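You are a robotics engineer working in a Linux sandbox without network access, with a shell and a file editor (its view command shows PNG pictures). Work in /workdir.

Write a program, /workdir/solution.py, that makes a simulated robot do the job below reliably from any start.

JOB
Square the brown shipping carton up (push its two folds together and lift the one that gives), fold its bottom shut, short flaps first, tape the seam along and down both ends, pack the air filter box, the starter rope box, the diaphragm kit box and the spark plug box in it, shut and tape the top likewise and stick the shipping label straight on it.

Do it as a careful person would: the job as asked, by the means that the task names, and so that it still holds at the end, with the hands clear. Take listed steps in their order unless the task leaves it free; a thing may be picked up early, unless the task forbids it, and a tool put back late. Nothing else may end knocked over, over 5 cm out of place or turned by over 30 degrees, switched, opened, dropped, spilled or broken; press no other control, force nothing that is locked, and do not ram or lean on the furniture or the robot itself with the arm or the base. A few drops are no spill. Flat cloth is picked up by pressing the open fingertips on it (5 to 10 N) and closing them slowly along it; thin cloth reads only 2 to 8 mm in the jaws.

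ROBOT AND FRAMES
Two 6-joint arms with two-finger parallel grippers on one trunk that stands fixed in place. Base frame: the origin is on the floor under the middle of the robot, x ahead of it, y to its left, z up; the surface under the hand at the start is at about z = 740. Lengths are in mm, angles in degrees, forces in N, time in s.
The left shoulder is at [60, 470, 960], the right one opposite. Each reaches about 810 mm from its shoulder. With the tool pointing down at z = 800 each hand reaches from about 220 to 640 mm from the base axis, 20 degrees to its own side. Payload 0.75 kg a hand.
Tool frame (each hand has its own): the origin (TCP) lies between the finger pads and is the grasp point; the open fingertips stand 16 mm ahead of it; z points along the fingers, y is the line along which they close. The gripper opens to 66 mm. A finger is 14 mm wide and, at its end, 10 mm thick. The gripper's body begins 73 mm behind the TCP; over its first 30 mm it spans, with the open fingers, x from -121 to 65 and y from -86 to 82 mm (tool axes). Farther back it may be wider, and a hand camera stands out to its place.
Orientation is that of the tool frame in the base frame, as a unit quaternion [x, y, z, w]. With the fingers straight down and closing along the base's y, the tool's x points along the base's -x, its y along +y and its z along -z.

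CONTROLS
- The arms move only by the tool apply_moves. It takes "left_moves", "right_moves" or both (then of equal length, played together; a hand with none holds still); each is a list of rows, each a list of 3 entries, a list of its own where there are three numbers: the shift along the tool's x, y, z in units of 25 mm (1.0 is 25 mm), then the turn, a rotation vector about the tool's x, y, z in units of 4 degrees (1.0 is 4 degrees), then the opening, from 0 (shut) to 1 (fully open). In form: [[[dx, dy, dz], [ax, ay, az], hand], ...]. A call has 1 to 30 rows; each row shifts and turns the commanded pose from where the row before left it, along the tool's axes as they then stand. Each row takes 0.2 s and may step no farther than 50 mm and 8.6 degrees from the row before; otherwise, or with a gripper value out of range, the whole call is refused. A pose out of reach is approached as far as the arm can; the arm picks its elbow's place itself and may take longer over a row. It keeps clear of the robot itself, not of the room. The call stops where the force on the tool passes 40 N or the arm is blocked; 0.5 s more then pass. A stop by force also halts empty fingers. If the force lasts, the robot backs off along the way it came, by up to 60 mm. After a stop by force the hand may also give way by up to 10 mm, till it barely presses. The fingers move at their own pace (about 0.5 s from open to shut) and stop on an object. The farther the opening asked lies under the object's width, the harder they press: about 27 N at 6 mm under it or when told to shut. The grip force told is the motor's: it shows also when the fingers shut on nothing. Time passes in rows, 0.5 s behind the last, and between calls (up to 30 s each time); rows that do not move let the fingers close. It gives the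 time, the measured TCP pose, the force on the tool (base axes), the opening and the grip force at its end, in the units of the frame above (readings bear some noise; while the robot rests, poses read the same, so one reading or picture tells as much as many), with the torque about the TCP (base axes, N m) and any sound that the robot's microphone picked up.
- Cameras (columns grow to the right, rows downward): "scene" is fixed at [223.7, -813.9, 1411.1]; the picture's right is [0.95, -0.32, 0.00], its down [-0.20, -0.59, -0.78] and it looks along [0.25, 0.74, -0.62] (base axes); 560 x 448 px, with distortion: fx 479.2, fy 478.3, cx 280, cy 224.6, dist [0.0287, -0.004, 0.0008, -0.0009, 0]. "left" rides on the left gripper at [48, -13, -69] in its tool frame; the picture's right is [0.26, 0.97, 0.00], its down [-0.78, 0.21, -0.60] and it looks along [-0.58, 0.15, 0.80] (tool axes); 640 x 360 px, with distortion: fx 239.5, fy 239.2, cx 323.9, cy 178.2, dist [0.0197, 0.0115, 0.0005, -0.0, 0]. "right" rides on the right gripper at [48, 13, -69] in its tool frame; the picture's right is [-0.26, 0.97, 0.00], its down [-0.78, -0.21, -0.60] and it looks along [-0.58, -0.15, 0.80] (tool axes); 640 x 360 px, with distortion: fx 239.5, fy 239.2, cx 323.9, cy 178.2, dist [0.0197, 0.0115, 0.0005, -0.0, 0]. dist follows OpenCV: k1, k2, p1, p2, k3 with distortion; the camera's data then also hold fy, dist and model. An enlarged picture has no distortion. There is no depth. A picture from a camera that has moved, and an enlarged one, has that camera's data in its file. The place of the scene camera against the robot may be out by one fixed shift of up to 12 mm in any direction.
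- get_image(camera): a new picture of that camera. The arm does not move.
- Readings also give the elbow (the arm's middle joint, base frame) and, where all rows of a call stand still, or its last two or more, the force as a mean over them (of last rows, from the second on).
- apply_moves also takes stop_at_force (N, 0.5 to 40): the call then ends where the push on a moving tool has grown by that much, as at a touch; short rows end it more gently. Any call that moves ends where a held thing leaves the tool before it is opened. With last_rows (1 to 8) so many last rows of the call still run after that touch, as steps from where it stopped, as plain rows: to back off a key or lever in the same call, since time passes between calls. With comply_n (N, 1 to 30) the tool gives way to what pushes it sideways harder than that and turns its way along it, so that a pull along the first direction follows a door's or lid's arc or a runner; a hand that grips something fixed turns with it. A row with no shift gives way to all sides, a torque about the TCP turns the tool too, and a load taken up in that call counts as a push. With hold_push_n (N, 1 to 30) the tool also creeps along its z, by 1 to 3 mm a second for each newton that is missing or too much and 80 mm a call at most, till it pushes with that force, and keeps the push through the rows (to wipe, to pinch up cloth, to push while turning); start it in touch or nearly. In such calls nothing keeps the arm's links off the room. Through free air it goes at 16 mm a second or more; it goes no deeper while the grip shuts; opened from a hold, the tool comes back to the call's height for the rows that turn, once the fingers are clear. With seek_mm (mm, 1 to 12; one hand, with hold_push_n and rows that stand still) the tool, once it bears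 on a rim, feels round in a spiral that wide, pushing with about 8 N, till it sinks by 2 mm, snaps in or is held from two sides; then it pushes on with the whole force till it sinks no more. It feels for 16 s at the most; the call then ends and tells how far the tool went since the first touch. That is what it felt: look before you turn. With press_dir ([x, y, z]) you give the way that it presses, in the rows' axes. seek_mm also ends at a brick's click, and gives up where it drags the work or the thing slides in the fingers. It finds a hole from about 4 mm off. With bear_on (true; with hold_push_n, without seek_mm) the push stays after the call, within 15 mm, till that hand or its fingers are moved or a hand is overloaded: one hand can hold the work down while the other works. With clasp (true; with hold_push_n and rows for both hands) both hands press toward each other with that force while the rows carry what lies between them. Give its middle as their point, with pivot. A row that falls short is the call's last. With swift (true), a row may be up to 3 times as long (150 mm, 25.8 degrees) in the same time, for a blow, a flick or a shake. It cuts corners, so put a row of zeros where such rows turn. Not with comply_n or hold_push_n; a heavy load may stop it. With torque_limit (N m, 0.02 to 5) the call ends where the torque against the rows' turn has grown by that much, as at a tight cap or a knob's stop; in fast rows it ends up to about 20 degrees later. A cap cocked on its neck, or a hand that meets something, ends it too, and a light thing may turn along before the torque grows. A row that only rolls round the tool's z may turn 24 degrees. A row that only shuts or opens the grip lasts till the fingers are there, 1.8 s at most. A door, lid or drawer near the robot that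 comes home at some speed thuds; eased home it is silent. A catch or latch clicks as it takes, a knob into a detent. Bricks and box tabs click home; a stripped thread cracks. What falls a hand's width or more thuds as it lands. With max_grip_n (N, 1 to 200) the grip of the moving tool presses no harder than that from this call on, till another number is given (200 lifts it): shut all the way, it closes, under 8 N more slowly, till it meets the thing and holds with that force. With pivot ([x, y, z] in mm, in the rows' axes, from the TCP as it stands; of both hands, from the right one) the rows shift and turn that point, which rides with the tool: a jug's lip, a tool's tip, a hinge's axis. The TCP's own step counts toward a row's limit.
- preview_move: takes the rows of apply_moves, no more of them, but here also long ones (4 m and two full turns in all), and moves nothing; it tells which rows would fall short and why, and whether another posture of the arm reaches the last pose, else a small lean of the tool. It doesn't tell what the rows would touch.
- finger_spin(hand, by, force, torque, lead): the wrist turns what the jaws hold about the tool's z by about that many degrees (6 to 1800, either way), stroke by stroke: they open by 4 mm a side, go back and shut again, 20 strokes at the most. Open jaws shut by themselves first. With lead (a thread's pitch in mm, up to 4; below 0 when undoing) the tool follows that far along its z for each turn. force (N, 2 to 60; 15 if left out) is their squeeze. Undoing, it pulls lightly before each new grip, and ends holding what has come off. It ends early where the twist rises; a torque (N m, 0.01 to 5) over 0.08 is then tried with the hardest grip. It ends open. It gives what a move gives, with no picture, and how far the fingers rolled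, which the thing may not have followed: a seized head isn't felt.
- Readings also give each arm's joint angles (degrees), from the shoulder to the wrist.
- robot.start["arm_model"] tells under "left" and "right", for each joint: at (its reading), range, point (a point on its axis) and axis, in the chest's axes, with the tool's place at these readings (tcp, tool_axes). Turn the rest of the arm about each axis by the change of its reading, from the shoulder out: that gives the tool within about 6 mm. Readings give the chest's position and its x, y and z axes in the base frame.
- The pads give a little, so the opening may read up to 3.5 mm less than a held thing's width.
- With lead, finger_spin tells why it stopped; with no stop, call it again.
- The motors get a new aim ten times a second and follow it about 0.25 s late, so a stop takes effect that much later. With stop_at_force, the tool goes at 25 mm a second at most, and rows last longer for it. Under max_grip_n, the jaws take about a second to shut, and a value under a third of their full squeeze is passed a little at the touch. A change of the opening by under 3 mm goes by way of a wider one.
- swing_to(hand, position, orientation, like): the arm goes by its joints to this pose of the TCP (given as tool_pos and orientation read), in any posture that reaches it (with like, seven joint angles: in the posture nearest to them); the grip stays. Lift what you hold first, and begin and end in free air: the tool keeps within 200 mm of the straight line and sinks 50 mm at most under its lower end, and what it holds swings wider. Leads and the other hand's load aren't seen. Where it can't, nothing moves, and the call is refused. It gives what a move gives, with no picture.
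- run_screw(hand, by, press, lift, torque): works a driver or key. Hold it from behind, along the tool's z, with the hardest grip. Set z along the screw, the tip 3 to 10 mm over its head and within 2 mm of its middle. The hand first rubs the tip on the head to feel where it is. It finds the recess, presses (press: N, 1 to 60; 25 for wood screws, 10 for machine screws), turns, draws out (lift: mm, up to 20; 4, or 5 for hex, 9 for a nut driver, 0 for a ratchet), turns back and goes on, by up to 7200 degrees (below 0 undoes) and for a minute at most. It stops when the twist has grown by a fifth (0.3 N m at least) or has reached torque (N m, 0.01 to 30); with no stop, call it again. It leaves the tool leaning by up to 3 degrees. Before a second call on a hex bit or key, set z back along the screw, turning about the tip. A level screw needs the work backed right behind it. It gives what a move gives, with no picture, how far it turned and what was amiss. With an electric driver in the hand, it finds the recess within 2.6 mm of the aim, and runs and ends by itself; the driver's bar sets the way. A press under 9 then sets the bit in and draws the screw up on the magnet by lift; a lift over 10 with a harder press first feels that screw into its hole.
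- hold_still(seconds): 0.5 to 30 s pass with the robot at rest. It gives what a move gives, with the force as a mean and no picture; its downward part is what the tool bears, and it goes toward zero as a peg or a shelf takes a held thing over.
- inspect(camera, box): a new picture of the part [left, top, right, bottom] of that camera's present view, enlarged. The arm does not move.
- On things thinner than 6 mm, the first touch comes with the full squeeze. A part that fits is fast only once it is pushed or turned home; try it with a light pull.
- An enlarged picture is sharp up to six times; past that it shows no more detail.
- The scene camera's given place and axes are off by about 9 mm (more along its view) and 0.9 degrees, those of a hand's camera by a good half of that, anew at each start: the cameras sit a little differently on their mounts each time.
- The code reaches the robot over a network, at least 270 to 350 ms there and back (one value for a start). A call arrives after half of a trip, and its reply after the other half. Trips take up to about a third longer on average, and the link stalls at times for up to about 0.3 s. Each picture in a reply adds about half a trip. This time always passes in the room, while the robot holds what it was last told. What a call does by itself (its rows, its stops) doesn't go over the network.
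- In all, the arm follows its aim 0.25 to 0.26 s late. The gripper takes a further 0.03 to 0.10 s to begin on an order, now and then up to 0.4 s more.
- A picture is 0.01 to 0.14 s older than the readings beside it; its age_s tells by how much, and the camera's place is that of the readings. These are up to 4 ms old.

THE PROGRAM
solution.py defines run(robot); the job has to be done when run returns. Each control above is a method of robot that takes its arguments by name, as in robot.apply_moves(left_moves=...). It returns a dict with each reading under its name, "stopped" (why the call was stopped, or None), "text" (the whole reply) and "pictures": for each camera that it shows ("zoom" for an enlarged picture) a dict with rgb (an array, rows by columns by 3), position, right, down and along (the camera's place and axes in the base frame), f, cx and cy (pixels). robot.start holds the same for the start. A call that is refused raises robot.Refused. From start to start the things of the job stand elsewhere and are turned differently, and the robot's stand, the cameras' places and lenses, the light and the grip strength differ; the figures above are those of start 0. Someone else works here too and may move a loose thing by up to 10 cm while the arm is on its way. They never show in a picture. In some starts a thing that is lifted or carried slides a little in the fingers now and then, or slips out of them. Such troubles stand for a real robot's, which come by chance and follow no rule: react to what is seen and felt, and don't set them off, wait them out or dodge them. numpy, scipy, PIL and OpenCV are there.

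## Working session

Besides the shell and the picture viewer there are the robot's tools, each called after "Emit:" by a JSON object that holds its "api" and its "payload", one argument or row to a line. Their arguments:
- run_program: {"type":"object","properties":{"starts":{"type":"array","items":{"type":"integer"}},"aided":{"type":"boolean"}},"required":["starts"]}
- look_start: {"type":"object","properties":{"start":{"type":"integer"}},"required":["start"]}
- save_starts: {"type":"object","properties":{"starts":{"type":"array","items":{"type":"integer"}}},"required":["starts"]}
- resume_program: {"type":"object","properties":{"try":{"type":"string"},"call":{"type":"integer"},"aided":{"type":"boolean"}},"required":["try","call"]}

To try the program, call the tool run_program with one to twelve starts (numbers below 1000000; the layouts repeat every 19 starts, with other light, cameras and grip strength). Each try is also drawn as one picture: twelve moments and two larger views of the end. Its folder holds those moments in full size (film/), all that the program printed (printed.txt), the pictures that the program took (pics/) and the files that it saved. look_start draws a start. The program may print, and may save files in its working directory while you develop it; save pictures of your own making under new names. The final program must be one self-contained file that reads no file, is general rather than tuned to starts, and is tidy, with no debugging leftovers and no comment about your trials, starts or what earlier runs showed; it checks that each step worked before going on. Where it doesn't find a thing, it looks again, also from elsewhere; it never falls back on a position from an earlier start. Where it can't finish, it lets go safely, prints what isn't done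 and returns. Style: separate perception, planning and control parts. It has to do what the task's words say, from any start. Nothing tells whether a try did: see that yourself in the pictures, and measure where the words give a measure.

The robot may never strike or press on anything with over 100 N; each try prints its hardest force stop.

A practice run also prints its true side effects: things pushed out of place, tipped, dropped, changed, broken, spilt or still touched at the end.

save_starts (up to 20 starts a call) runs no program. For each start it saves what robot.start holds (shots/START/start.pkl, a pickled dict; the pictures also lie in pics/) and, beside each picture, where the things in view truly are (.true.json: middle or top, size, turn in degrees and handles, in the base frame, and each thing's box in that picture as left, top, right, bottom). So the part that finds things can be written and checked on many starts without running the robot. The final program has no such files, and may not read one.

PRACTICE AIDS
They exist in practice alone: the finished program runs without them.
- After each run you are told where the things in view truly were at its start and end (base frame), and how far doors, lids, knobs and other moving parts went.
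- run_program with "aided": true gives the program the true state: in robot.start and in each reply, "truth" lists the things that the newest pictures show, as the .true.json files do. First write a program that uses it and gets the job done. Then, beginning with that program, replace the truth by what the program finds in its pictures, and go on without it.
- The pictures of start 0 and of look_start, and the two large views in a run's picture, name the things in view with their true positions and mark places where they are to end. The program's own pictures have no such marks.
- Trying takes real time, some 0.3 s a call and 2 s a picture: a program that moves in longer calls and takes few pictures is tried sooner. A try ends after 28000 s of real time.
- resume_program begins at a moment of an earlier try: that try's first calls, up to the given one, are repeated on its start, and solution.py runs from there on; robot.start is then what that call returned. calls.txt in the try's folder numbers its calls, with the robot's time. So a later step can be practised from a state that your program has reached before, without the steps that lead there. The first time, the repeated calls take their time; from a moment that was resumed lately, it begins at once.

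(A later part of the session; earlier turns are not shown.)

```bash
cd /workdir; cat src/d_control.py; cat dev/full.py; cat dev/t_e.py dev/t_v.py; cat dev/h.py
```

```text
# ======================================================================================
# Control
# ======================================================================================

# The joints' stiffness (N m a degree), their friction (degrees), and the sag and added friction
# (degrees) that come with each metre of the arm's overhang.
STIFFNESS = vec(1.3, 4.6, 4.8, 0.65, 1.5, 0.15)
FRICTION = vec(0.17, 0.12, 0.34, 0.2, 0.22, 0.19)
SAG, LOAD_FRICTION = vec(0, 1.22, 0.85, 2.72, 1.35, 0), vec(0, 0.77, 0.24, 0, 0, 0)
SHOULDER, ELBOW, WRIST = 1, 2, 4
ARM_WEIGHT, SHOULDER_TORQUE, MOST_STRAIN = 10.5, 15.0, 0.975
ROW_STEP, ROW_TURN, ROWS_PER_CALL = 49.0, 8.4, 30


class Stopped(Failure):
    """The robot ended a move early."""


class Arm:
    """One arm: takes true poses and turns them into rows for the robot."""

    def __init__(self, hand, start):
        self.hand, self.calibration = hand, Calibration(hand)
        self.update(start)
        self.ordered = self.read          # the pose that the robot has been told
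        self.aim = self.joints.copy()     # the true joint angles that are wanted
        self.lean = np.zeros(6)           # the share of each joint's friction that the order makes up for
        self.trim = np.zeros(6)           # what the order adds for sag that the model misses
        self.contact = TIP * UP           # the point, in tool axes, with which it pushes
        self.push = np.zeros(3)           # the force with which it pushes there
        self.weight = None                # a held thing's centre of mass in tool axes, and its weight
        self.load = ()                    # points on the held thing, in tool axes
        self.opening = min(self.width, FULL_OPENING)

    def update(self, reply):
        def value(name):
            return reply[f"{self.hand}_{name}"]

        self.read = Pose(value("tool_pos"), Rotation.from_quat(value("orientation")).as_matrix())
        self.joints = np.delete(np.array(value("joint angles"), float), 2)
        self.force = np.array(reply.get(f"{self.hand}_mean force", value("contact_force")), float)
        self.width, self.squeeze = float(value("width")), float(value("finger_force"))

    def set_calibration(self, calibration):
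        self.aim = self.aim + calibration.joint_zero - self.calibration.joint_zero
        self.calibration = calibration

    def pose_at(self, q):
        return forward(self.hand, q).shifted(self.calibration.base_shift)

    @property
    def pose(self):
        """Where the tool truly is."""
        return self.calibration.tool(self.read, self.joints)

    @property
    def touch(self):
        """Where the point with which it pushes truly is."""
        return self.pose @ self.contact

    @property
    def goal(self):
        """Where the tool is wanted."""
        return self.pose_at(self.aim)

    def solve(self, pose, near=None, room=1.5):
        """True joint angles for a true pose, or None."""
        near = self.aim if near is None else near
        found = [q for q in postures(self.hand, pose.shifted(-self.calibration.base_shift))
                 if joint_room(q - self.calibration.joint_zero) >= room]
        return min(found, key=lambda q: np.abs(q - near)[3:].sum(), default=None)

    def trace(self, path, near=None, room=1.5, partly=False):
        """Joint angles along a path of poses. Where a pose is out of reach or the wrist would flip,
        it gives None, or with partly it stays at the last pose that it reaches."""
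        track = [self.aim if near is None else near]
        for pose in path:
            q = self.solve(pose, track[-1], room)
            if q is None or np.abs(q - track[-1]).max() > 70:
                return (track + track[-1:] * len(path))[1:len(path) + 1] if partly else None
            track.append(q)
        return track[1:]

    def burden(self, q):
        """For each joint, the arm's own overhang (m) and the torque that a held thing asks."""
        elbow, wrist, tool = arm_points(self.hand, q)
        overhang = sum(joint_torques(self.hand, q, point, weight * UP) * (np.arange(6) < count)
                       for point, weight, count in ((elbow, 0.8, 2), (wrist, 1.0, 3), (tool.pos, 0.7, 6)))
        middle, weight = self.weight or (np.zeros(3), 0.0)
        return overhang, joint_torques(self.hand, q, tool @ middle, weight * UP)

    def strain(self, q):
        """The torque that the shoulder bears, as a part of the most that it can lift."""
        overhang, held = self.burden(q)
        return -(ARM_WEIGHT * overhang[SHOULDER] + held[SHOULDER]) / SHOULDER_TORQUE

    def order_for(self, q, last):
        """The pose to order so that the joints, with their sag and friction, go from last to q."""
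        self.lean = np.where(np.abs(q - last) > 0.1, np.sign(q - last), self.lean)
        self.aim = q
        overhang, held = self.burden(q)
        motors = q - self.calibration.joint_zero + self.trim + SAG * overhang
        motors += self.lean * (FRICTION + LOAD_FRICTION * np.abs(overhang))
        motors += (held + joint_torques(self.hand, q, forward(self.hand, q) @ self.contact, self.push)) / STIFFNESS
        return forward(self.hand, np.clip(motors, JOINT_RANGE[:, 0] + 0.3, JOINT_RANGE[:, 1] - 0.3))

    def rows_needed(self, start, goal):
        """A strained shoulder and a nearly straight elbow can only move slowly."""
        return max((start[SHOULDER] - goal[SHOULDER]) / (1.0 if self.strain(start) > 0.9 else 6.0),
                   abs(goal[ELBOW] - start[ELBOW]) / np.interp(start[ELBOW], (40, 90), (2.5, 9.0)))

    def row_to(self, pose):
        step = self.ordered.inv() @ pose
        self.ordered = pose
        return [(step.pos / 25).tolist(), (rotvec_of(step.rot) / 4).tolist(), float(np.clip(self.opening / FULL_OPENING, 0, 1))]

    @property
    def stand(self):
        """The true joint angles."""
        q = self.solve(self.pose, self.joints, room=-30)
        return self.joints + self.calibration.joint_zero if q is None else q


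class Rig:
    """Both arms, the cameras and the microphone."""

    def __init__(self, robot):
        self.robot = robot
        self.arms = {hand: Arm(hand, robot.start) for hand in HANDS}
        self.left, self.right = self.arms["left"], self.arms["right"]
        self.reply, self.sounds = robot.start, []

    def take(self, reply):
        self.reply = reply
        for arm in self.arms.values():
            arm.update(reply)
        for sounds in re.findall(r"^heard: (.*)$", reply["text"], re.MULTILINE):
            self.sounds += re.findall(r"\w+", sounds)
        return reply

    def play(self, tracks, openings=None, pushes=None, **options):
        """Runs joint tracks together, each with its pushes; all three go by hand.

        A stop also slackens the other arm, so that is told its order again. After a stop by
        force of an arm that is stretched out, where friction reads as force, it goes on.
        """
        for hand, opening in (openings or {}).items():
            self.arms[hand].opening = opening
        count = max(len(track) for track in tracks.values())
        stations = [{self.arms[hand]: (track[min(k, len(track) - 1)], pushes[hand][k] if pushes else np.zeros(3))
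                     for hand, track in tracks.items()} for k in range(count)]
        for _ in range(4):
            stopped, reached = self.send(stations, options)
            if not stopped:
                return
            stations = stations[reached:]
            for arm in self.arms.values():
                if arm.hand not in tracks:
                    self.send([{arm: (arm.aim, arm.push)}], {})
            if "passed its limit" not in stopped or all(arm.aim[ELBOW] > 80 for arm in stations[0]):
                break
        raise Stopped(stopped)

    def send(self, stations, options):
        """Sends the rows for the stations. Gives the reason of a stop, or None, and the station it was bound for."""
        arms = list(stations[0])
        orders, bound_for = {arm: [arm.ordered] for arm in arms}, [0]
        last = {arm: arm.aim if arm.push.any() else arm.stand for arm in arms}
        for k, station in enumerate(stations):
            ends, parts = {}, 1
            for arm, (q, push) in station.items():
                slow, arm.push = arm.rows_needed(arm.aim, q), push
                ends[arm] = arm.order_for(q, last[arm])
                last[arm] = np.where(np.abs(q - last[arm]) > 0.1, q, last[arm])
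                parts = max(parts, int(max(slow, *np.divide(orders[arm][-1].gap(ends[arm]), (ROW_STEP, ROW_TURN)))) + 1)
            bound_for += [k] * parts
            for arm in arms:
                orders[arm] += [orders[arm][-1].toward(ends[arm], part / parts) for part in range(1, parts + 1)]
        for first in range(0, len(bound_for) - 1, ROWS_PER_CALL):
            moves = {f"{arm.hand}_moves": [arm.row_to(pose) for pose in orders[arm][first + 1:first + 1 + ROWS_PER_CALL]]
                     for arm in arms}
            try:
                reply = self.take(self.robot.apply_moves(**moves, **options))
            except self.robot.Refused as refusal:
                for arm in arms:
                    arm.ordered, arm.aim = orders[arm][first], arm.stand
                raise Stopped(str(refusal)) from None
            stopped = reply["stopped"] or next((f"{key}: {reply[key]}" for key in reply if "out of reach" in key), None)
            if stopped:
                row = re.search(r"row (\d+)", stopped)
                k = min(first + (int(row.group(1)) if row else ROWS_PER_CALL), len(bound_for) - 1)
                for arm in self.arms.values():
                    arm.ordered = arm.read if "measured one" in stopped else orders[arm][k] if arm in arms else arm.ordered
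                for arm in arms:
                    arm.aim, arm.push = arm.stand, np.zeros(3)
                return stopped, bound_for[k]
        return None, len(stations)

    def swing(self, hand, q):
        """A short move by the joints, through free air. It tells the order outright, where rows only tell changes.

        The robot refuses some poses, so it offers others near it.
        """
        arm, nudges = self.arms[hand], (np.zeros(6), vec(0, 0, -3, 0, 0, 0), vec(2, 0, 0, 9, 0, -9), vec(-2, -2, 0, -9, 0, 9))
        for goal in (q + size * nudge for size in (1, 2) for nudge in nudges):
            order = arm.order_for(goal, arm.stand)
            with contextlib.suppress(self.robot.Refused):
                reply = self.take(self.robot.swing_to(hand=hand, position=order.pos.tolist(), like=np.insert(goal, 2, 0).tolist(),
                                                      orientation=Rotation.from_matrix(order.rot).as_quat().tolist()))
                arm.ordered = order
                if reply["stopped"]:
                    arm.ordered, arm.aim = arm.read, arm.stand
                    raise Stopped(reply["stopped"])
                return
        arm.aim = arm.stand
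        self.play({hand: [q]})

    def travel(self, hand, track, opening=None):
        """Runs a joint track through free air. Rows cannot steer a nearly straight wrist, so it swings across there."""
        openings = None if opening is None else {hand: opening}
        stretches = [(straight, list(part)) for straight, part in itertools.groupby(track, key=lambda q: abs(q[WRIST]) < 13)]
        for k, (straight, part) in enumerate(stretches):
            if not straight:
                self.play({hand: part}, openings)
            else:
                for q in part[5:-2:6] + [stretches[k + 1][1][0] if k + 1 < len(stretches) else part[-1]]:
                    self.swing(hand, q)
        if stretches[-1][0]:
            self.play({hand: track[-1:]}, openings)

    def move(self, step=20.0, turn=6.0, openings=None, partly=False, **stations):
        """Moves the named hands together along straight lines through their stations.

        A station is a pose, or a pose and the force with which the hand pushes there.
        """
        keys = {hand: [(self.arms[hand].goal, self.arms[hand].push)] +
                [key if isinstance(key, tuple) else (key, np.zeros(3)) for key in stations[hand]] for hand in stations}
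        paths, pushes = {hand: [] for hand in keys}, {hand: [] for hand in keys}
        for k in range(1, len(next(iter(keys.values())))):
            count = max(len(line(keys[hand][k - 1][0], keys[hand][k][0], step=step, turn=turn)) for hand in keys)
            for hand in keys:
                (start, before), (end, after) = keys[hand][k - 1:k + 1]
                paths[hand] += [start.toward(end, part / count) for part in range(1, count + 1)]
                pushes[hand] += list(np.linspace(before, after, count + 1)[1:])
        tracks = {hand: self.arms[hand].trace(path, partly=partly) for hand, path in paths.items()}
        for hand, track in tracks.items():
            if track is None:
                raise Failure(f"the {hand} hand cannot reach along its way to {paths[hand][-1].pos.round()}")
        self.play(tracks, openings, pushes)

    def grip(self, hand, opening, rows=4, **options):
        """Opens or shuts the fingers and gives their opening."""
        arm = self.arms[hand]
        self.play({hand: [arm.aim] * rows}, {hand: opening}, {hand: [arm.push] * rows}, **options)
        return arm.width

    def settle(self, *hands, within=1.5, tries=3):
        """In free air, trims the orders till the tools are where they are wanted."""
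        for _ in range(tries):
            off = [self.arms[h] for h in hands if max(np.divide(self.arms[h].pose.gap(self.arms[h].goal), (1, 0.5))) > within]
            if not off:
                return
            for arm in off:
                arm.trim = arm.trim + 0.6 * np.clip(arm.aim - arm.stand, -3, 3)
            self.play({arm.hand: [arm.aim] for arm in off})

    def wait(self, seconds):
        self.take(self.robot.hold_still(seconds=seconds))

    def look(self, hand):
        """A new picture of the hand's camera, with its calibrated pose."""
        view, arm = View(self.robot.get_image(camera=hand)["pictures"][hand]), self.arms[hand]
        view.hand, view.read, view.joints, view.tool, view.opening = hand, arm.read, arm.joints, arm.pose, arm.width
        view.pose = arm.calibration.camera(view.told, arm.read, arm.joints)
        return view
"""dev driver: real perception, truth only for the log"""
from h import *
import h,traceback
def thing_err(T,n,P,per=180):
    t=T.get(n)
    return '?' if t is None or P is None else f"{P.pos[0]-t['centre'][0]:.0f},{P.pos[1]-t['centre'][1]:.0f},{wrap(P.yaw-t['yaw'],per):.0f}"
class Dev(Job):
    def say(s,*a):
        rb=s.rig.robot
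        with open('notes.txt','a') as f: print(f"[{rb.n} t{s.rig.reply['t']:.0f} c{time.process_time():.0f}]",*a,file=f)
    def truth(s,tag,look=True):
        rb=s.rig.robot
        if not rb.truth: return s.say(tag,s.carton and tell(s.carton),heard(s.rig))
        if look: rb.get_image(camera='scene')
        T=rb.truth; o=[]
        try:
            c=true_carton(s.rig,False)
            if s.carton: o+=['true',tell(c),'err',(s.carton.pose.pos-c.pose.pos).round(),round(wrap(s.carton.pose.yaw-c.pose.yaw),1)]
            elif s.flat: o+=['flat',c.front.pos[:2].round(),round(c.front.yaw),'c',round(c.corner),'err',(s.flat.pos-c.front.pos)[:2].round(),round(wrap(s.flat.yaw-c.front.yaw),1)]
        except Exception as e: o+=['no carton']
        s.say(tag,*o,heard(s.rig))
    def things(s,tag):
        T=s.rig.robot.truth
        s.say(tag,*[f"{n[:3]}{b[0].pos[:2].round().astype(int)}{b[0].yaw:.0f}({thing_err(T,n,b[0])})" for n,b in s.boxes.items()],'gun',thing_err(T,'red tape gun',s.gun,360),'label',thing_err(T,'shipping label',s.label))
def wrapm(name,kind):
    def f(s,*a,**k):
        try: r=getattr(Job,name)(s,*a,**k)
        except Failure as e:
            s.say('FAIL in',name,e); raise
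        tag=name+' '+' '.join(str(np.round(x)) if isinstance(x,(int,float,np.ndarray)) else x[:3] if isinstance(x,str) else '' for x in a[:4])
        if kind=='c': s.truth(tag)
        elif kind=='n': s.truth(tag,False)
        elif kind=='t': s.things(tag)
        elif kind=='r': s.say(tag,r)
        return r
    setattr(Dev,name,f)
for n in 'calibrate_arms slide_flat shut_short_flaps shut_long_flaps spread_long_flaps tape_seam lift_gun put_gun_down peel_label lay_label recover pack'.split(): wrapm(n,'c')
for n in 'see_carton see_flat carry check_tape check_label'.split(): wrapm(n,'n')
for n in 'survey see_box see_gun fetch_box put_box_down'.split(): wrapm(n,'t')
for n in 'press_folds lift_fold take_box gun_slip'.split(): wrapm(n,'r')
_look=Rig.look
def look(rig,hand):
    v=_look(rig,hand); os.makedirs('views',exist_ok=True); keep(f'views/{rig.robot.n:04d}',v,rig); return v
Rig.look=look
def _sfg(s):
    try: Job.see_fallen_gun(s)
    finally:
        t=s.rig.robot.truth.get('red tape gun'); s.say('fallen gun',s.gun.pos,'handle',s.gun@HANDLE,'hub',s.gun.rot[:,2],'true',t and (t['centre'],t['handles'],t['tilt']),heard(s.rig))
Dev.see_fallen_gun=_sfg
def slim(v):
    v.__dict__.pop('masks',None); return v
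def drive(robot,first=None,last=99,cls=Dev,before=None):
    rig,st=begin(robot,'*' if first is None else first); job=cls(rig); k0=0
    if st: vars(job).update(st['job']); k0=st.get('k',0)
    if before: before(job)
    steps=job.steps()
    for k in range(k0,min(last+1,len(steps))):
        job.say('==',k,steps[k][0])
        try: job.persist(steps[k][1])
        except Failure: print('NOT DONE from',k,steps[k][0]); break
        except Exception: print(traceback.format_exc()[-900:]); break
        state={a:b for a,b in vars(job).items() if a!='rig'}
        if k>0: state.pop('views',None)
        else: state['views']=[slim(v) for v in job.views]
        import io,contextlib
        with contextlib.redirect_stdout(io.StringIO()): checkpoint(rig,f's{k+1}',job=state,k=k+1)
        job.say('CK',f's{k+1}','call',rig.robot.n)
    else: print('steps done to',k)
    return job
def save_state(job,name,k):
    state={a:b for a,b in vars(job).items() if a not in('rig','views')}
    checkpoint(job.rig,name,job=state,k=k)
def true_gun(rig,at):
    """roller (x,y,z) and tilt in the standing carton's axes"""
    g=rig.robot.truth['red tape gun']; c=at.inv()@np.array(g['centre'],float); d=c-at.inv()@np.array(g['handles'][0],float)
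    tilt=np.degrees(np.arctan2(d[0],-d[2]))-bearing(-HANDLE); P=Pose(c,gun_at(0,0,tilt).rot); return P@ROLLER,tilt,np.degrees(np.arcsin(d[1]/94))
def watch(job):
    rig=job.rig; mv=rig.move
    def move(**k):
        mv(**k)
        if 'right' in k and job.gun_in_hand and abs(rig.right.pose.rot[2,2])<.6 and (job.carton.standing.inv()@rig.right.touch)[0]<0:
            rig.robot.get_image(camera='scene'); at=job.carton.standing
            try: ta=true_carton(rig,False).standing
            except Exception: ta=at
            r,t,sk=true_gun(rig,ta); G=at.inv()@rig.right.pose@job.gun_in_hand; b=G@ROLLER
            job.say(f"  roller true{r.round()} t{t:.0f} s{sk:.0f}{'' if 'red tape gun' in rig.robot.fresh else '?'} bel{b.round()} t{np.degrees(np.arctan2(G.rot[0,0],-G.rot[2,0])):.0f} w{rig.right.width}",heard(rig))
    rig.move=move
def unwatch(job): job.rig.__dict__.pop('move',None)
def ends(job,tag):
    at=job.carton.standing; rig=job.rig
    for hand in HANDS:
        p=at@vec(-SIDE[hand]*END,0,15); arm=rig.arms[hand]
        q=next(viewpoints(arm,p,230,bearing(SIDE[hand]*at.rot[:,0]),32,job.space(arms=True)),None)
        if q is None: continue
        try: job.go(hand,q,FULL_OPENING)
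        except Failure: continue
        v=rig.look(hand); c=np.clip(v.project(p),(110,62),(530,298))
        z=rig.robot.inspect(camera=hand,box=[int(c[0]-107),int(c[1]-60),int(c[0]+107),int(c[1]+60)])['pictures']['zoom']['rgb']
        cv2.imwrite(f'end_{tag}_{hand}.png',np.asarray(z)[::-1,::-1,::-1]); job.rest(hand)

class Probe(Dev):
    def tape_seam(s):
        s.rig.robot.get_image(camera='scene'); s.rig.look('right'); watch(s)
        try: super().tape_seam()
        finally: unwatch(s)
        s.rig.robot.get_image(camera='scene'); s.rig.look('right')
    def check_tape(s):
        try: super().check_tape()
        finally: ends(s,'top' if s.carton.roll==0 else 'bot')
START=int(os.getcwd().split('start')[-1]) if 'start' in os.getcwd() else -1
from h import *
ims=[]
for f in sorted(glob.glob(f'../runs/{sys.argv[1]}_start*/end_*.png')):
    im=cv2.imread(f); im=cv2.resize(im,(400,225),interpolation=cv2.INTER_AREA); cv2.putText(im,f.split('start')[1][:-4],(5,20),0,0.6,(255,255,255),2); ims.append(im)
sheet(ims,4)
from h import *
ims=[]
for a in sys.argv[1:]:
    r,ns=a.split(':'); d=glob.glob(f'../runs/{r[:3]}_start{r[3:]}')[0]
    for n in ns.split(','):
        v=load(f'{d}/views/{int(n):04d}.view'); im=v.rgb[...,::-1].copy(); cv2.putText(im,f'{r}:{n}',(5,25),0,.8,(255,255,0),2); ims.append(im)
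sheet(ims,3,(480,270))
"""development harness"""
import pickle,os,sys,time,glob
import numpy as np
np.set_printoptions(precision=1,suppress=True,linewidth=200)
import lib
from lib import *
DRY=False
class Counted:
    def __init__(s,robot,n=0):
        s._r=robot; s.heard=[]; s.n=n; s.start=robot.start; s.Refused=robot.Refused; s.truth={}; s._t(robot.start); s.log=open('log.txt','a')
    def _t(s,r):
        for t in r.get('truth',[]) or []: s.truth[t['name'].replace('brown shipping carton ','').replace('brown shipping ','')]=t
        s.fresh={t['name'].replace('brown shipping carton ','').replace('brown shipping ','') for t in r.get('truth',[]) or []}
    def __getattr__(s,k):
        f=getattr(s._r,k)
        def g(**kw):
            s.n+=1
            try: r=f(**kw)
            except s.Refused as e:
                s.log.write(f"#{s.n} {k} REFUSED {e} {str(kw)[:300]}\n"); s.log.flush(); print('REFUSED',s.n,k,str(e)[:200]); raise
            s._t(r)
            if 'left_tool_pos' in r:
                o={a:b for a,b in kw.items() if not a.endswith('_moves')}
                s.log.write(f"#{s.n} {k} {o} rows={[len(kw[a]) for a in kw if a.endswith('_moves')]} t={r['t']} L{r['left_tool_pos']} F{r['left_contact_force']} w{r['left_width']} R{r['right_tool_pos']} F{r['right_contact_force']} w{r['right_width']} stop={r['stopped']} q{[round(a) for h in HANDS for a in np.delete(r[h+'_joint angles'],2)]} g{r['left_finger_force']},{r['right_finger_force']}\n")
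                extra=[l for l in r['text'].split('\n') if not l.startswith(('left_','right_','chest','t:','truth')) and l.strip() and 'joints allow' not in l]
                if any('out of reach' in l for l in extra): print('SHORT',s.n,[l for l in extra if 'out of reach' in l][0][-110:])
                s.heard+=[f'{s.n}:'+l[7:] for l in extra if l.startswith('heard')]
                if extra: s.log.write('   '+' | '.join(extra)[:600]+'\n')
            else: s.log.write(f"#{s.n} {k} {kw}\n")
            s.log.flush()
            return r
        return g
def checkpoint(rig,name,**state):
    rig.wait(0.5); rb=rig.robot; rig.robot=None; rep=rig.reply; rig.reply=None
    pickle.dump(dict(rig=rig,n=rb.n,t=rep['t'],state=state,truth=rb.truth),open(f'ck_{name}.pkl','wb')); rig.robot=rb; rig.reply=rep
    print('CK',name,os.path.basename(os.getcwd()),'call',rb.n,'t',rep['t'])
def begin(robot,name='*'):
    """fresh rig, or that of the checkpoint that matches the resumed moment"""
    if robot.start['t']<0.01: return Rig(Counted(robot)),None
    st=os.path.basename(os.getcwd()).split('_')[1]
    for f in sorted(glob.glob(f'/workdir/runs/*_{st}*/ck_{name}.pkl'),reverse=True):
        d=pickle.load(open(f,'rb'))
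        if abs(d['t']-robot.start['t'])<40 and all(np.abs(d['rig'].arms[h].read.pos-robot.start[h+'_tool_pos']).max()<4.0 for h in HANDS):
            rig=d['rig']
            for a in rig.arms.values():
                for k,v in vars(Arm(a.hand,robot.start)).items(): a.__dict__.setdefault(k,v)
                if a.push is None: a.push=np.zeros(3)
            rig.sounds=[]
            rig.robot=Counted(robot,d['n']); rig.robot.truth={**d['truth'],**rig.robot.truth}; rig.take(robot.start); print('resumed',f[14:]); return rig,d['state']
    raise SystemExit(f"no checkpoint at t={robot.start['t']}")
def keep(name,view,rig=None):
    sm=view.smooth; view.smooth=None; view.__dict__.pop("masks",None)
    if rig: view.truth={k:rig.robot.truth[k] for k in rig.robot.fresh}
    pickle.dump(view,open(name+'.view','wb')); view.smooth=sm; return view
def load(f):
    v=pickle.load(open(f,'rb')); v.smooth=cv2.GaussianBlur(v.rgb.astype(np.float32),(0,0),0.6); return v
def show(rig,tag='',hs=HANDS):
    for h in hs:
        a=rig.arms[h]; print(f"{tag} t={rig.reply['t']} {h[0]} p{a.pose.pos} d{a.pose.pos-a.goal.pos} r{rotvec_of(a.pose.rot@a.goal.rot.T)} F{a.force} w{a.width}",rig.reply['stopped'] or '')
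def angles(rig):
    T=rig.robot.truth; o=[]
    for k in ('right wall','left wall','back wall'):
        if k in rig.robot.fresh: o.append(f"{k[0]}W={T[k]['now']:.0f}")
    for e in ('bottom','top'):
        o.append(e[0].upper()+'['+' '.join(f"{s[0]}{T[f'{s} {e} flap']['now']:.0f}" for s in ('left','right','front','back') if f'{s} {e} flap' in rig.robot.fresh)+']')
    c=T.get('carton')
    if c: o.append(f"c{[int(v) for v in c['centre']]} y{c['yaw']:.0f} t{c['tilt']}"+('' if 'carton' in rig.robot.fresh else '?'))
    return ' '.join(o)
def zoom(rig,hand,v,p,half=53):
    c=v.project(p); c=np.clip(c,(half,half*9/16),(640-half,360-half*9/16)); return rig.look(hand,[c[0]-half,c[1]-half*9/16,c[0]+half,c[1]+half*9/16])
def gun_truth(rig):
    g=rig.robot.truth['red tape gun']; return g
def true_carton(rig,look=True):
    """carton from truth: any walls in view"""
    if look: rig.look('scene')
    T=rig.robot.truth; fr=rig.robot.fresh; pts=[]
    names={'front':'carton','left':'left wall','right':'right wall','back':'back wall'}
    th=[(180-T[n]['now'] if w=='back' else T[n]['now']) for w,n in names.items() if n in fr and w!='front']
    flaps={(w,e):T[f'{w} {en} flap']['now'] for w in WALLS for e,en in((BOTTOM,'bottom'),(TOP,'top')) if f'{w} {en} flap' in T}
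    c=Carton(Pose(),np.mean(th) if th else 90,flaps); Pn=c.panels()
    for w,n in names.items():
        if n in fr: pts.append((Pn[w][0].pos,T[n]['centre']))
        for e,en in((BOTTOM,'bottom'),(TOP,'top')):
            n=f'{w} {en} flap'
            if n in fr: pts+= [(Pn[w,e][0].pos,T[n]['centre']),(c.flap(w,e).pos,T[n]['pivot'])]
    A,B=np.array(pts,float).transpose(1,0,2); R=Rotation.align_vectors(B-B.mean(0),A-A.mean(0))[0].as_matrix()
    c.pose=Pose(B.mean(0)-R@A.mean(0),R); c.rms=np.abs(c.pose@A-B).max(); return c
def tell(c):
    R=c.pose.rot; return f"K{c.pose.pos.round().astype(int)} y{c.pose.yaw:.0f} Z{np.round(R[:2,2]*57.3).astype(int)} c{c.corner:.0f} "+' '.join(f"{'BT'[e>0]}[{' '.join(f'{c.flaps[w,e]:.0f}' for w in WALLS)}]" for e in(BOTTOM,TOP))
def heard(rig):
    h,rig.robot.heard=rig.robot.heard,[]; return ' '.join(h)
def cal14():
    d=pickle.load(open('/workdir/runs/056_start14/ck_lspot.pkl','rb')); C={h:d['rig'].arms[h].calibration for h in HANDS}; V={}
    for f in glob.glob('/workdir/runs/008_start14/*.view'):
        v=load(f); v.pose=C[v.hand].camera(v.told,v.read,v.joints); V[os.path.basename(f)[:-5]]=v
    return V
def dots(im,v,pts,col=(255,255,0),s=1):
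    for p in v.project(np.reshape(pts,(-1,3))):
        if np.abs(p).max()<3000: cv2.circle(im,tuple(((p+.5)*s).astype(int).tolist()),1,col,-1)
def edges_of(pose,half,n=12):
    c=corners(np.asarray(half,float)); return pose@np.concatenate([np.linspace(c[i],c[i^k],n) for i in range(8) for k in(1,2,4) if i<i^k])
def sheet(ims,cols,size=None):
    if size: ims=[cv2.resize(i,size,interpolation=cv2.INTER_AREA) for i in ims]
    ims=list(ims)+[ims[0]*0]*(-len(ims)%cols); cv2.imwrite('/workdir/v/a.png',cv2.vconcat([cv2.hconcat(ims[k:k+cols]) for k in range(0,len(ims),cols)]))
```

```bash
cd /workdir; for r in 075_start54 075_start74 075_start66 076_start57 076_start66; do echo == $r; grep -n "check_tape\|see_carton" runs/$r/notes.txt | grep -B1 "check_tape" | cut -c1-170; done; sed -n 1,50p src/b_camera.py
```

```text
== 075_start54
77:[321 t727 c90] see_carton  true K[412 -30 866] y-63 Z[0 0] c88 B[90 90 90 90] T[-0 -0 2 -0] err [ 1. -3.  1.] 0.3 
78:[321 t727 c90] check_tape  true K[412 -30 866] y-63 Z[0 0] c88 B[90 90 90 90] T[-0 -0 2 -0] err [ 1. -3.  1.] 0.3 
--
145:[596 t1376 c179] see_carton  true K[420 -32 792] y-65 Z[0 0] c88 B[90 90 90 90] T[90 90 90 90] err [ 0. -2.  0.] 0.3 
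146:[596 t1376 c179] check_tape  true K[420 -32 792] y-65 Z[0 0] c88 B[90 90 90 90] T[90 90 90 90] err [ 0. -2.  0.] 0.3 
== 075_start74
84:[339 t774 c104] see_carton  true K[418 -29 866] y-65 Z[0 0] c87 B[90 90 90 90] T[-0 -0 2 0] err [-0. -1.  1.] 0.3 
85:[339 t774 c104] check_tape  true K[418 -29 866] y-65 Z[0 0] c87 B[90 90 90 90] T[-0 -0 2 0] err [-0. -1.  1.] 0.3 
--
159:[671 t1477 c199] see_carton  true K[424 -33 792] y-65 Z[0 0] c88 B[90 90 90 90] T[90 90 90 90] err [ 0. -0.  0.] 0.5 
160:[671 t1477 c199] check_tape  true K[424 -33 792] y-65 Z[0 0] c88 B[90 90 90 90] T[90 90 90 90] err [ 0. -0.  0.] 0.5 
== 075_start66
78:[317 t753 c103] see_carton  true K[415 -33 866] y-64 Z[0 0] c87 B[90 90 90 90] T[-0 -0 2 -0] err [-1.  1.  1.] 0.3 
79:[317 t753 c103] FAIL in check_tape the tape is missing on the left end
--
98:[398 t926 c120] see_carton  true K[416 -33 866] y-64 Z[0 0] c87 B[90 90 90 90] T[-0 -0 2 -0] err [-0.  1.  1.] 0.2 
99:[398 t926 c120] FAIL in check_tape the tape is missing on the left end
--
118:[479 t1098 c137] see_carton  true K[416 -33 866] y-64 Z[0 0] c87 B[90 90 90 90] T[-0 -0 1 0] err [-1.  1.  1.] 0.3 
119:[479 t1098 c137] FAIL in check_tape the tape is missing on the left end
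== 076_start57
79:[327 t747 c77] see_carton  true K[427 -26 866] y-60 Z[0 0] c88 B[89 89 53 53] T[-0 -0 2 2] err [-2.  2.  1.] 0.2 
80:[327 t747 c77] FAIL in check_tape the tape is missing on the seam
--
103:[420 t936 c94] see_carton  true K[429 -25 866] y-60 Z[0 0] c88 B[90 90 90 90] T[-0 -0 -0 2] err [-2.  2.  1.] 0.3 
104:[420 t936 c94] check_tape  true K[429 -25 866] y-60 Z[0 0] c88 B[90 90 90 90] T[-0 -0 -0 2] err [-2.  2.  1.] 0.3 
--
187:[790 t1708 c181] see_carton  true K[426 -32 792] y-65 Z[0 0] c88 B[90 90 90 90] T[90 90 90 90] err [-3.  2.  0.] 0.0 
188:[790 t1708 c181] FAIL in check_tape the tape is missing on the left end
--
212:[895 t1924 c207] see_carton  true K[430 -30 792] y-65 Z[0 0] c88 B[90 90 90 90] T[90 90 90 90] err [-3.  2.  0.] -0.0 
213:[895 t1924 c207] FAIL in check_tape the tape is missing on the left end
--
239:[1004 t2139 c230] see_carton  true K[436 -31 792] y-65 Z[0 0] c88 B[90 90 90 90] T[90 90 90 90] err [-3.  2.  0.] -0.0 
240:[1004 t2139 c230] check_tape  true K[436 -31 792] y-65 Z[0 0] c88 B[90 90 90 90] T[90 90 90 90] err [-3.  2.  0.] -0.0 
== 076_start66
80:[327 t738 c70] see_carton  true K[415 -32 866] y-63 Z[0 0] c88 B[90 90 90 90] T[-0 -0 2 -0] err [-1.  1.  1.] 0.1 
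81:[327 t738 c70] FAIL in check_tape the tape is missing on the seam
--
115:[560 t1262 c136] see_carton  true K[414 -32 866] y-63 Z[0 0] c88 B[90 90 90 90] T[-0 -0 2 -0] err [-1.  1.  1.] 0.3 
116:[560 t1262 c136] check_tape  true K[414 -32 866] y-63 Z[0 0] c88 B[90 90 90 90] T[-0 -0 2 -0] err [-1.  1.  1.] 0.3 
--
177:[821 t1850 c237] see_carton  true K[424 -38 792] y-66 Z[0 0] c88 B[90 90 90 90] T[90 90 90 90] err [-1.  1.  0.] 0.1 
178:[821 t1850 c237] check_tape  true K[424 -38 792] y-66 Z[0 0] c88 B[90 90 90 90] T[90 90 90 90] err [-1.  1.  0.] 0.1 


# ======================================================================================
# Perception: cameras and their calibration
# ======================================================================================

class View:
    """One picture with its camera; the camera's axes are right, down and along."""

    def __init__(self, picture):
        self.rgb = np.asarray(picture["rgb"])
        u, _, vt = np.linalg.svd(np.column_stack([picture[k] for k in ("right", "down", "along")]))
        self.pose = self.told = Pose(picture["position"], u @ vt)
        self.focal = vec(picture["f"], picture.get("fy", picture["f"]))
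        self.centre = vec(picture["cx"], picture["cy"]) - 0.5
        self.dist = np.array(picture.get("dist", np.zeros(5)), float)
        self.smooth = cv2.GaussianBlur(self.rgb.astype(np.float32), (0, 0), 0.6)
        self.size = vec(self.rgb.shape[1], self.rgb.shape[0])

    def masks(self):
        return colour_masks(self)

    def project(self, points, pose=None):
        pose = pose or self.pose
        local = (np.asarray(points, float) - pose.pos) @ pose.rot
        depth = np.maximum(local[..., 2], 1.0)
        x, y = local[..., 0] / depth, local[..., 1] / depth
        k1, k2, p1, p2 = self.dist[:4]
        r2 = np.minimum(x * x + y * y, 4.0)
        radial = 1 + k1 * r2 + k2 * r2 * r2
        x, y = x * radial + 2 * p1 * x * y + p2 * (r2 + 2 * x * x), y * radial + p1 * (r2 + 2 * y * y) + 2 * p2 * x * y
        return np.stack([x, y], -1) * self.focal + self.centre

    def rays(self, pixels, pose=None):
        """Directions of sight through the pixels."""
        flat = (np.asarray(pixels, float).reshape(-1, 1, 2) - self.centre) / self.focal
        flat = cv2.undistortPoints(flat, np.eye(3), self.dist).reshape(-1, 2)
        return np.c_[flat, np.ones(len(flat))] @ (pose or self.pose).rot.T

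    def on_level(self, pixels, z, pose=None):
        """Where the pixels lie if they are at height z."""
        pose = pose or self.pose
        rays = self.rays(pixels, pose)
        return pose.pos + rays * ((z - pose.pos[2]) / np.minimum(rays[:, 2:], -1e-3))

    def shows(self, pixels, border=3):
        return ((pixels >= border) & (pixels < self.size - 1 - border)).all(-1)
```

```bash
cd /workdir; for r in 075_start54 075_start74 075_start66 076_start57 076_start66; do echo == $r; ls runs/$r/views | sed 's/.view//' | tr '\n' ' ' | cut -c1-900; echo; done; cd dev; python3 t_v.py 07554:0315,0321,0590,0596 07657:0998,1004 2>&1 | tail -1
```

```text
== 075_start54
0004 0006 0008 0011 0014 0016 0018 0020 0023 0025 0028 0031 0033 0035 0037 0042 0044 0046 0049 0051 0057 0074 0092 0106 0115 0120 0125 0139 0144 0145 0156 0158 0171 0173 0177 0179 0187 0188 0196 0200 0205 0219 0221 0223 0225 0228 0234 0236 0238 0240 0242 0245 0248 0252 0257 0264 0266 0269 0273 0275 0306 0309 0317 0319 0321 0323 0327 0332 0334 0341 0342 0349 0353 0358 0359 0366 0369 0381 0386 0400 0402 0404 0407 0414 0421 0425 0427 0431 0437 0443 0447 0451 0457 0463 0467 0471 0479 0487 0491 0493 0498 0499 0508 0512 0517 0531 0533 0535 0537 0540 0544 0546 0578 0581 0584 0592 0594 0596 0598 0602 0607 0609 0617 0618 0627 0629 0632 0640 0647 0661 0665 0667 

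== 075_start74
0004 0006 0008 0011 0014 0016 0018 0020 0023 0025 0028 0030 0032 0034 0039 0041 0043 0046 0048 0055 0071 0087 0103 0119 0121 0130 0134 0150 0159 0161 0173 0178 0194 0200 0201 0211 0213 0228 0230 0234 0236 0244 0245 0252 0256 0261 0275 0277 0279 0282 0285 0289 0291 0323 0325 0327 0335 0337 0339 0341 0345 0350 0352 0359 0360 0367 0371 0379 0380 0389 0391 0403 0409 0417 0422 0426 0430 0436 0442 0446 0448 0452 0462 0467 0471 0473 0475 0483 0489 0493 0495 0503 0504 0513 0517 0522 0536 0538 0540 0545 0548 0552 0553 0555 0562 0565 0568 0572 0577 0579 0581 0583 0585 0589 0592 0596 0601 0608 0612 0615 0619 0621 0655 0659 0667 0669 0671 0673 0677 0682 0684 0692 0693 0702 0704 0707 0709 0718 0726 0740 0742 0744 

== 075_start66
0004 0006 0008 0011 0014 0016 0018 0020 0023 0025 0028 0031 0033 0035 0037 0042 0044 0046 0049 0051 0057 0073 0086 0095 0097 0100 0114 0123 0125 0135 0137 0147 0152 0168 0174 0175 0185 0187 0198 0200 0213 0217 0221 0223 0230 0231 0238 0242 0247 0261 0263 0265 0267 0270 0274 0276 0302 0305 0313 0315 0317 0319 0323 0330 0332 0341 0343 0345 0348 0351 0355 0357 0383 0386 0394 0396 0398 0400 0404 0411 0413 0422 0424 0426 0429 0432 0436 0438 0464 0467 0475 0477 0479 0481 0485 0492 0494 0503 0505 0507 0509 0512 0516 0518 0545 0548 

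== 076_start57
0004 0006 0008 0011 0014 0016 0018 0020 0023 0025 0028 0031 0033 0035 0037 0042 0044 0046 0049 0051 0058 0073 0091 0105 0116 0118 0128 0130 0139 0144 0163 0172 0178 0179 0189 0191 0206 0208 0212 0214 0222 0223 0232 0236 0242 0256 0258 0260 0265 0268 0272 0274 0306 0311 0313 0315 0323 0325 0327 0329 0333 0340 0342 0351 0353 0355 0358 0361 0365 0367 0400 0402 0405 0408 0416 0418 0420 0422 0426 0431 0433 0440 0441 0449 0453 0459 0460 0469 0472 0484 0486 0491 0500 0505 0509 0514 0523 0528 0532 0534 0540 0545 0549 0551 0559 0566 0570 0572 0580 0581 0590 0594 0598 0612 0614 0616 0619 0622 0626 0631 0633 0635 0637 0639 0644 0647 0651 0656 0663 0668 0671 0675 0677 0678 0683 0690 0694 0697 0701 0703 0705 0710 0717 0722 0725 0729 0731 0766 0770 0774 0778 0786 0788 0790 0792 0796 0803 0805 0814 0816 0818 0823 0826 0830 0832 0869 0874 0879 0883 0891 0893 0895 0897 0901 0908 0910 0919 0921 0923 0927 

== 076_start66
0004 0006 0008 0011 0014 0016 0018 0020 0023 0025 0028 0031 0033 0035 0037 0042 0044 0046 0049 0051 0057 0074 0089 0099 0103 0118 0126 0128 0139 0141 0151 0155 0171 0176 0177 0187 0189 0202 0206 0220 0224 0228 0230 0235 0236 0243 0247 0251 0265 0267 0269 0271 0274 0278 0280 0311 0315 0323 0325 0327 0329 0333 0340 0342 0351 0353 0355 0358 0361 0365 0367 0397 0402 0404 0406 0408 0410 0414 0416 0418 0420 0422 0426 0428 0430 0432 0434 0438 0440 0442 0444 0446 0450 0452 0454 0456 0458 0462 0464 0466 0468 0470 0474 0476 0478 0480 0482 0486 0488 0490 0492 0494 0499 0501 0503 0505 0507 0511 0513 0515 0517 0519 0523 0525 0527 0529 0531 0536 0539 0543 0548 0556 0558 0560 0562 0566 0571 0573 0579 0580 0589 0593 0599 0600 0607 0611 0622 0626 0633 0638 0642 0644 0648 0657 0662 0666 0669 0675 0680 0684 0686 0691 0698 0706 0710 0712 0717 0718 0727 0729 0735 0749 0751 0753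 0756 0759 0763 0765 0798 0803 

FileNotFoundError: [Errno 2] No such file or directory: '../runs/075_start54/views/0315.view'
```

```bash
cd /workdir/dev; python3 t_v.py 07554:319,321,323,594,596,598 07666:558,560,562 07657:893,895,897 2>&1 | tail -1
```

```text
(no output)
```

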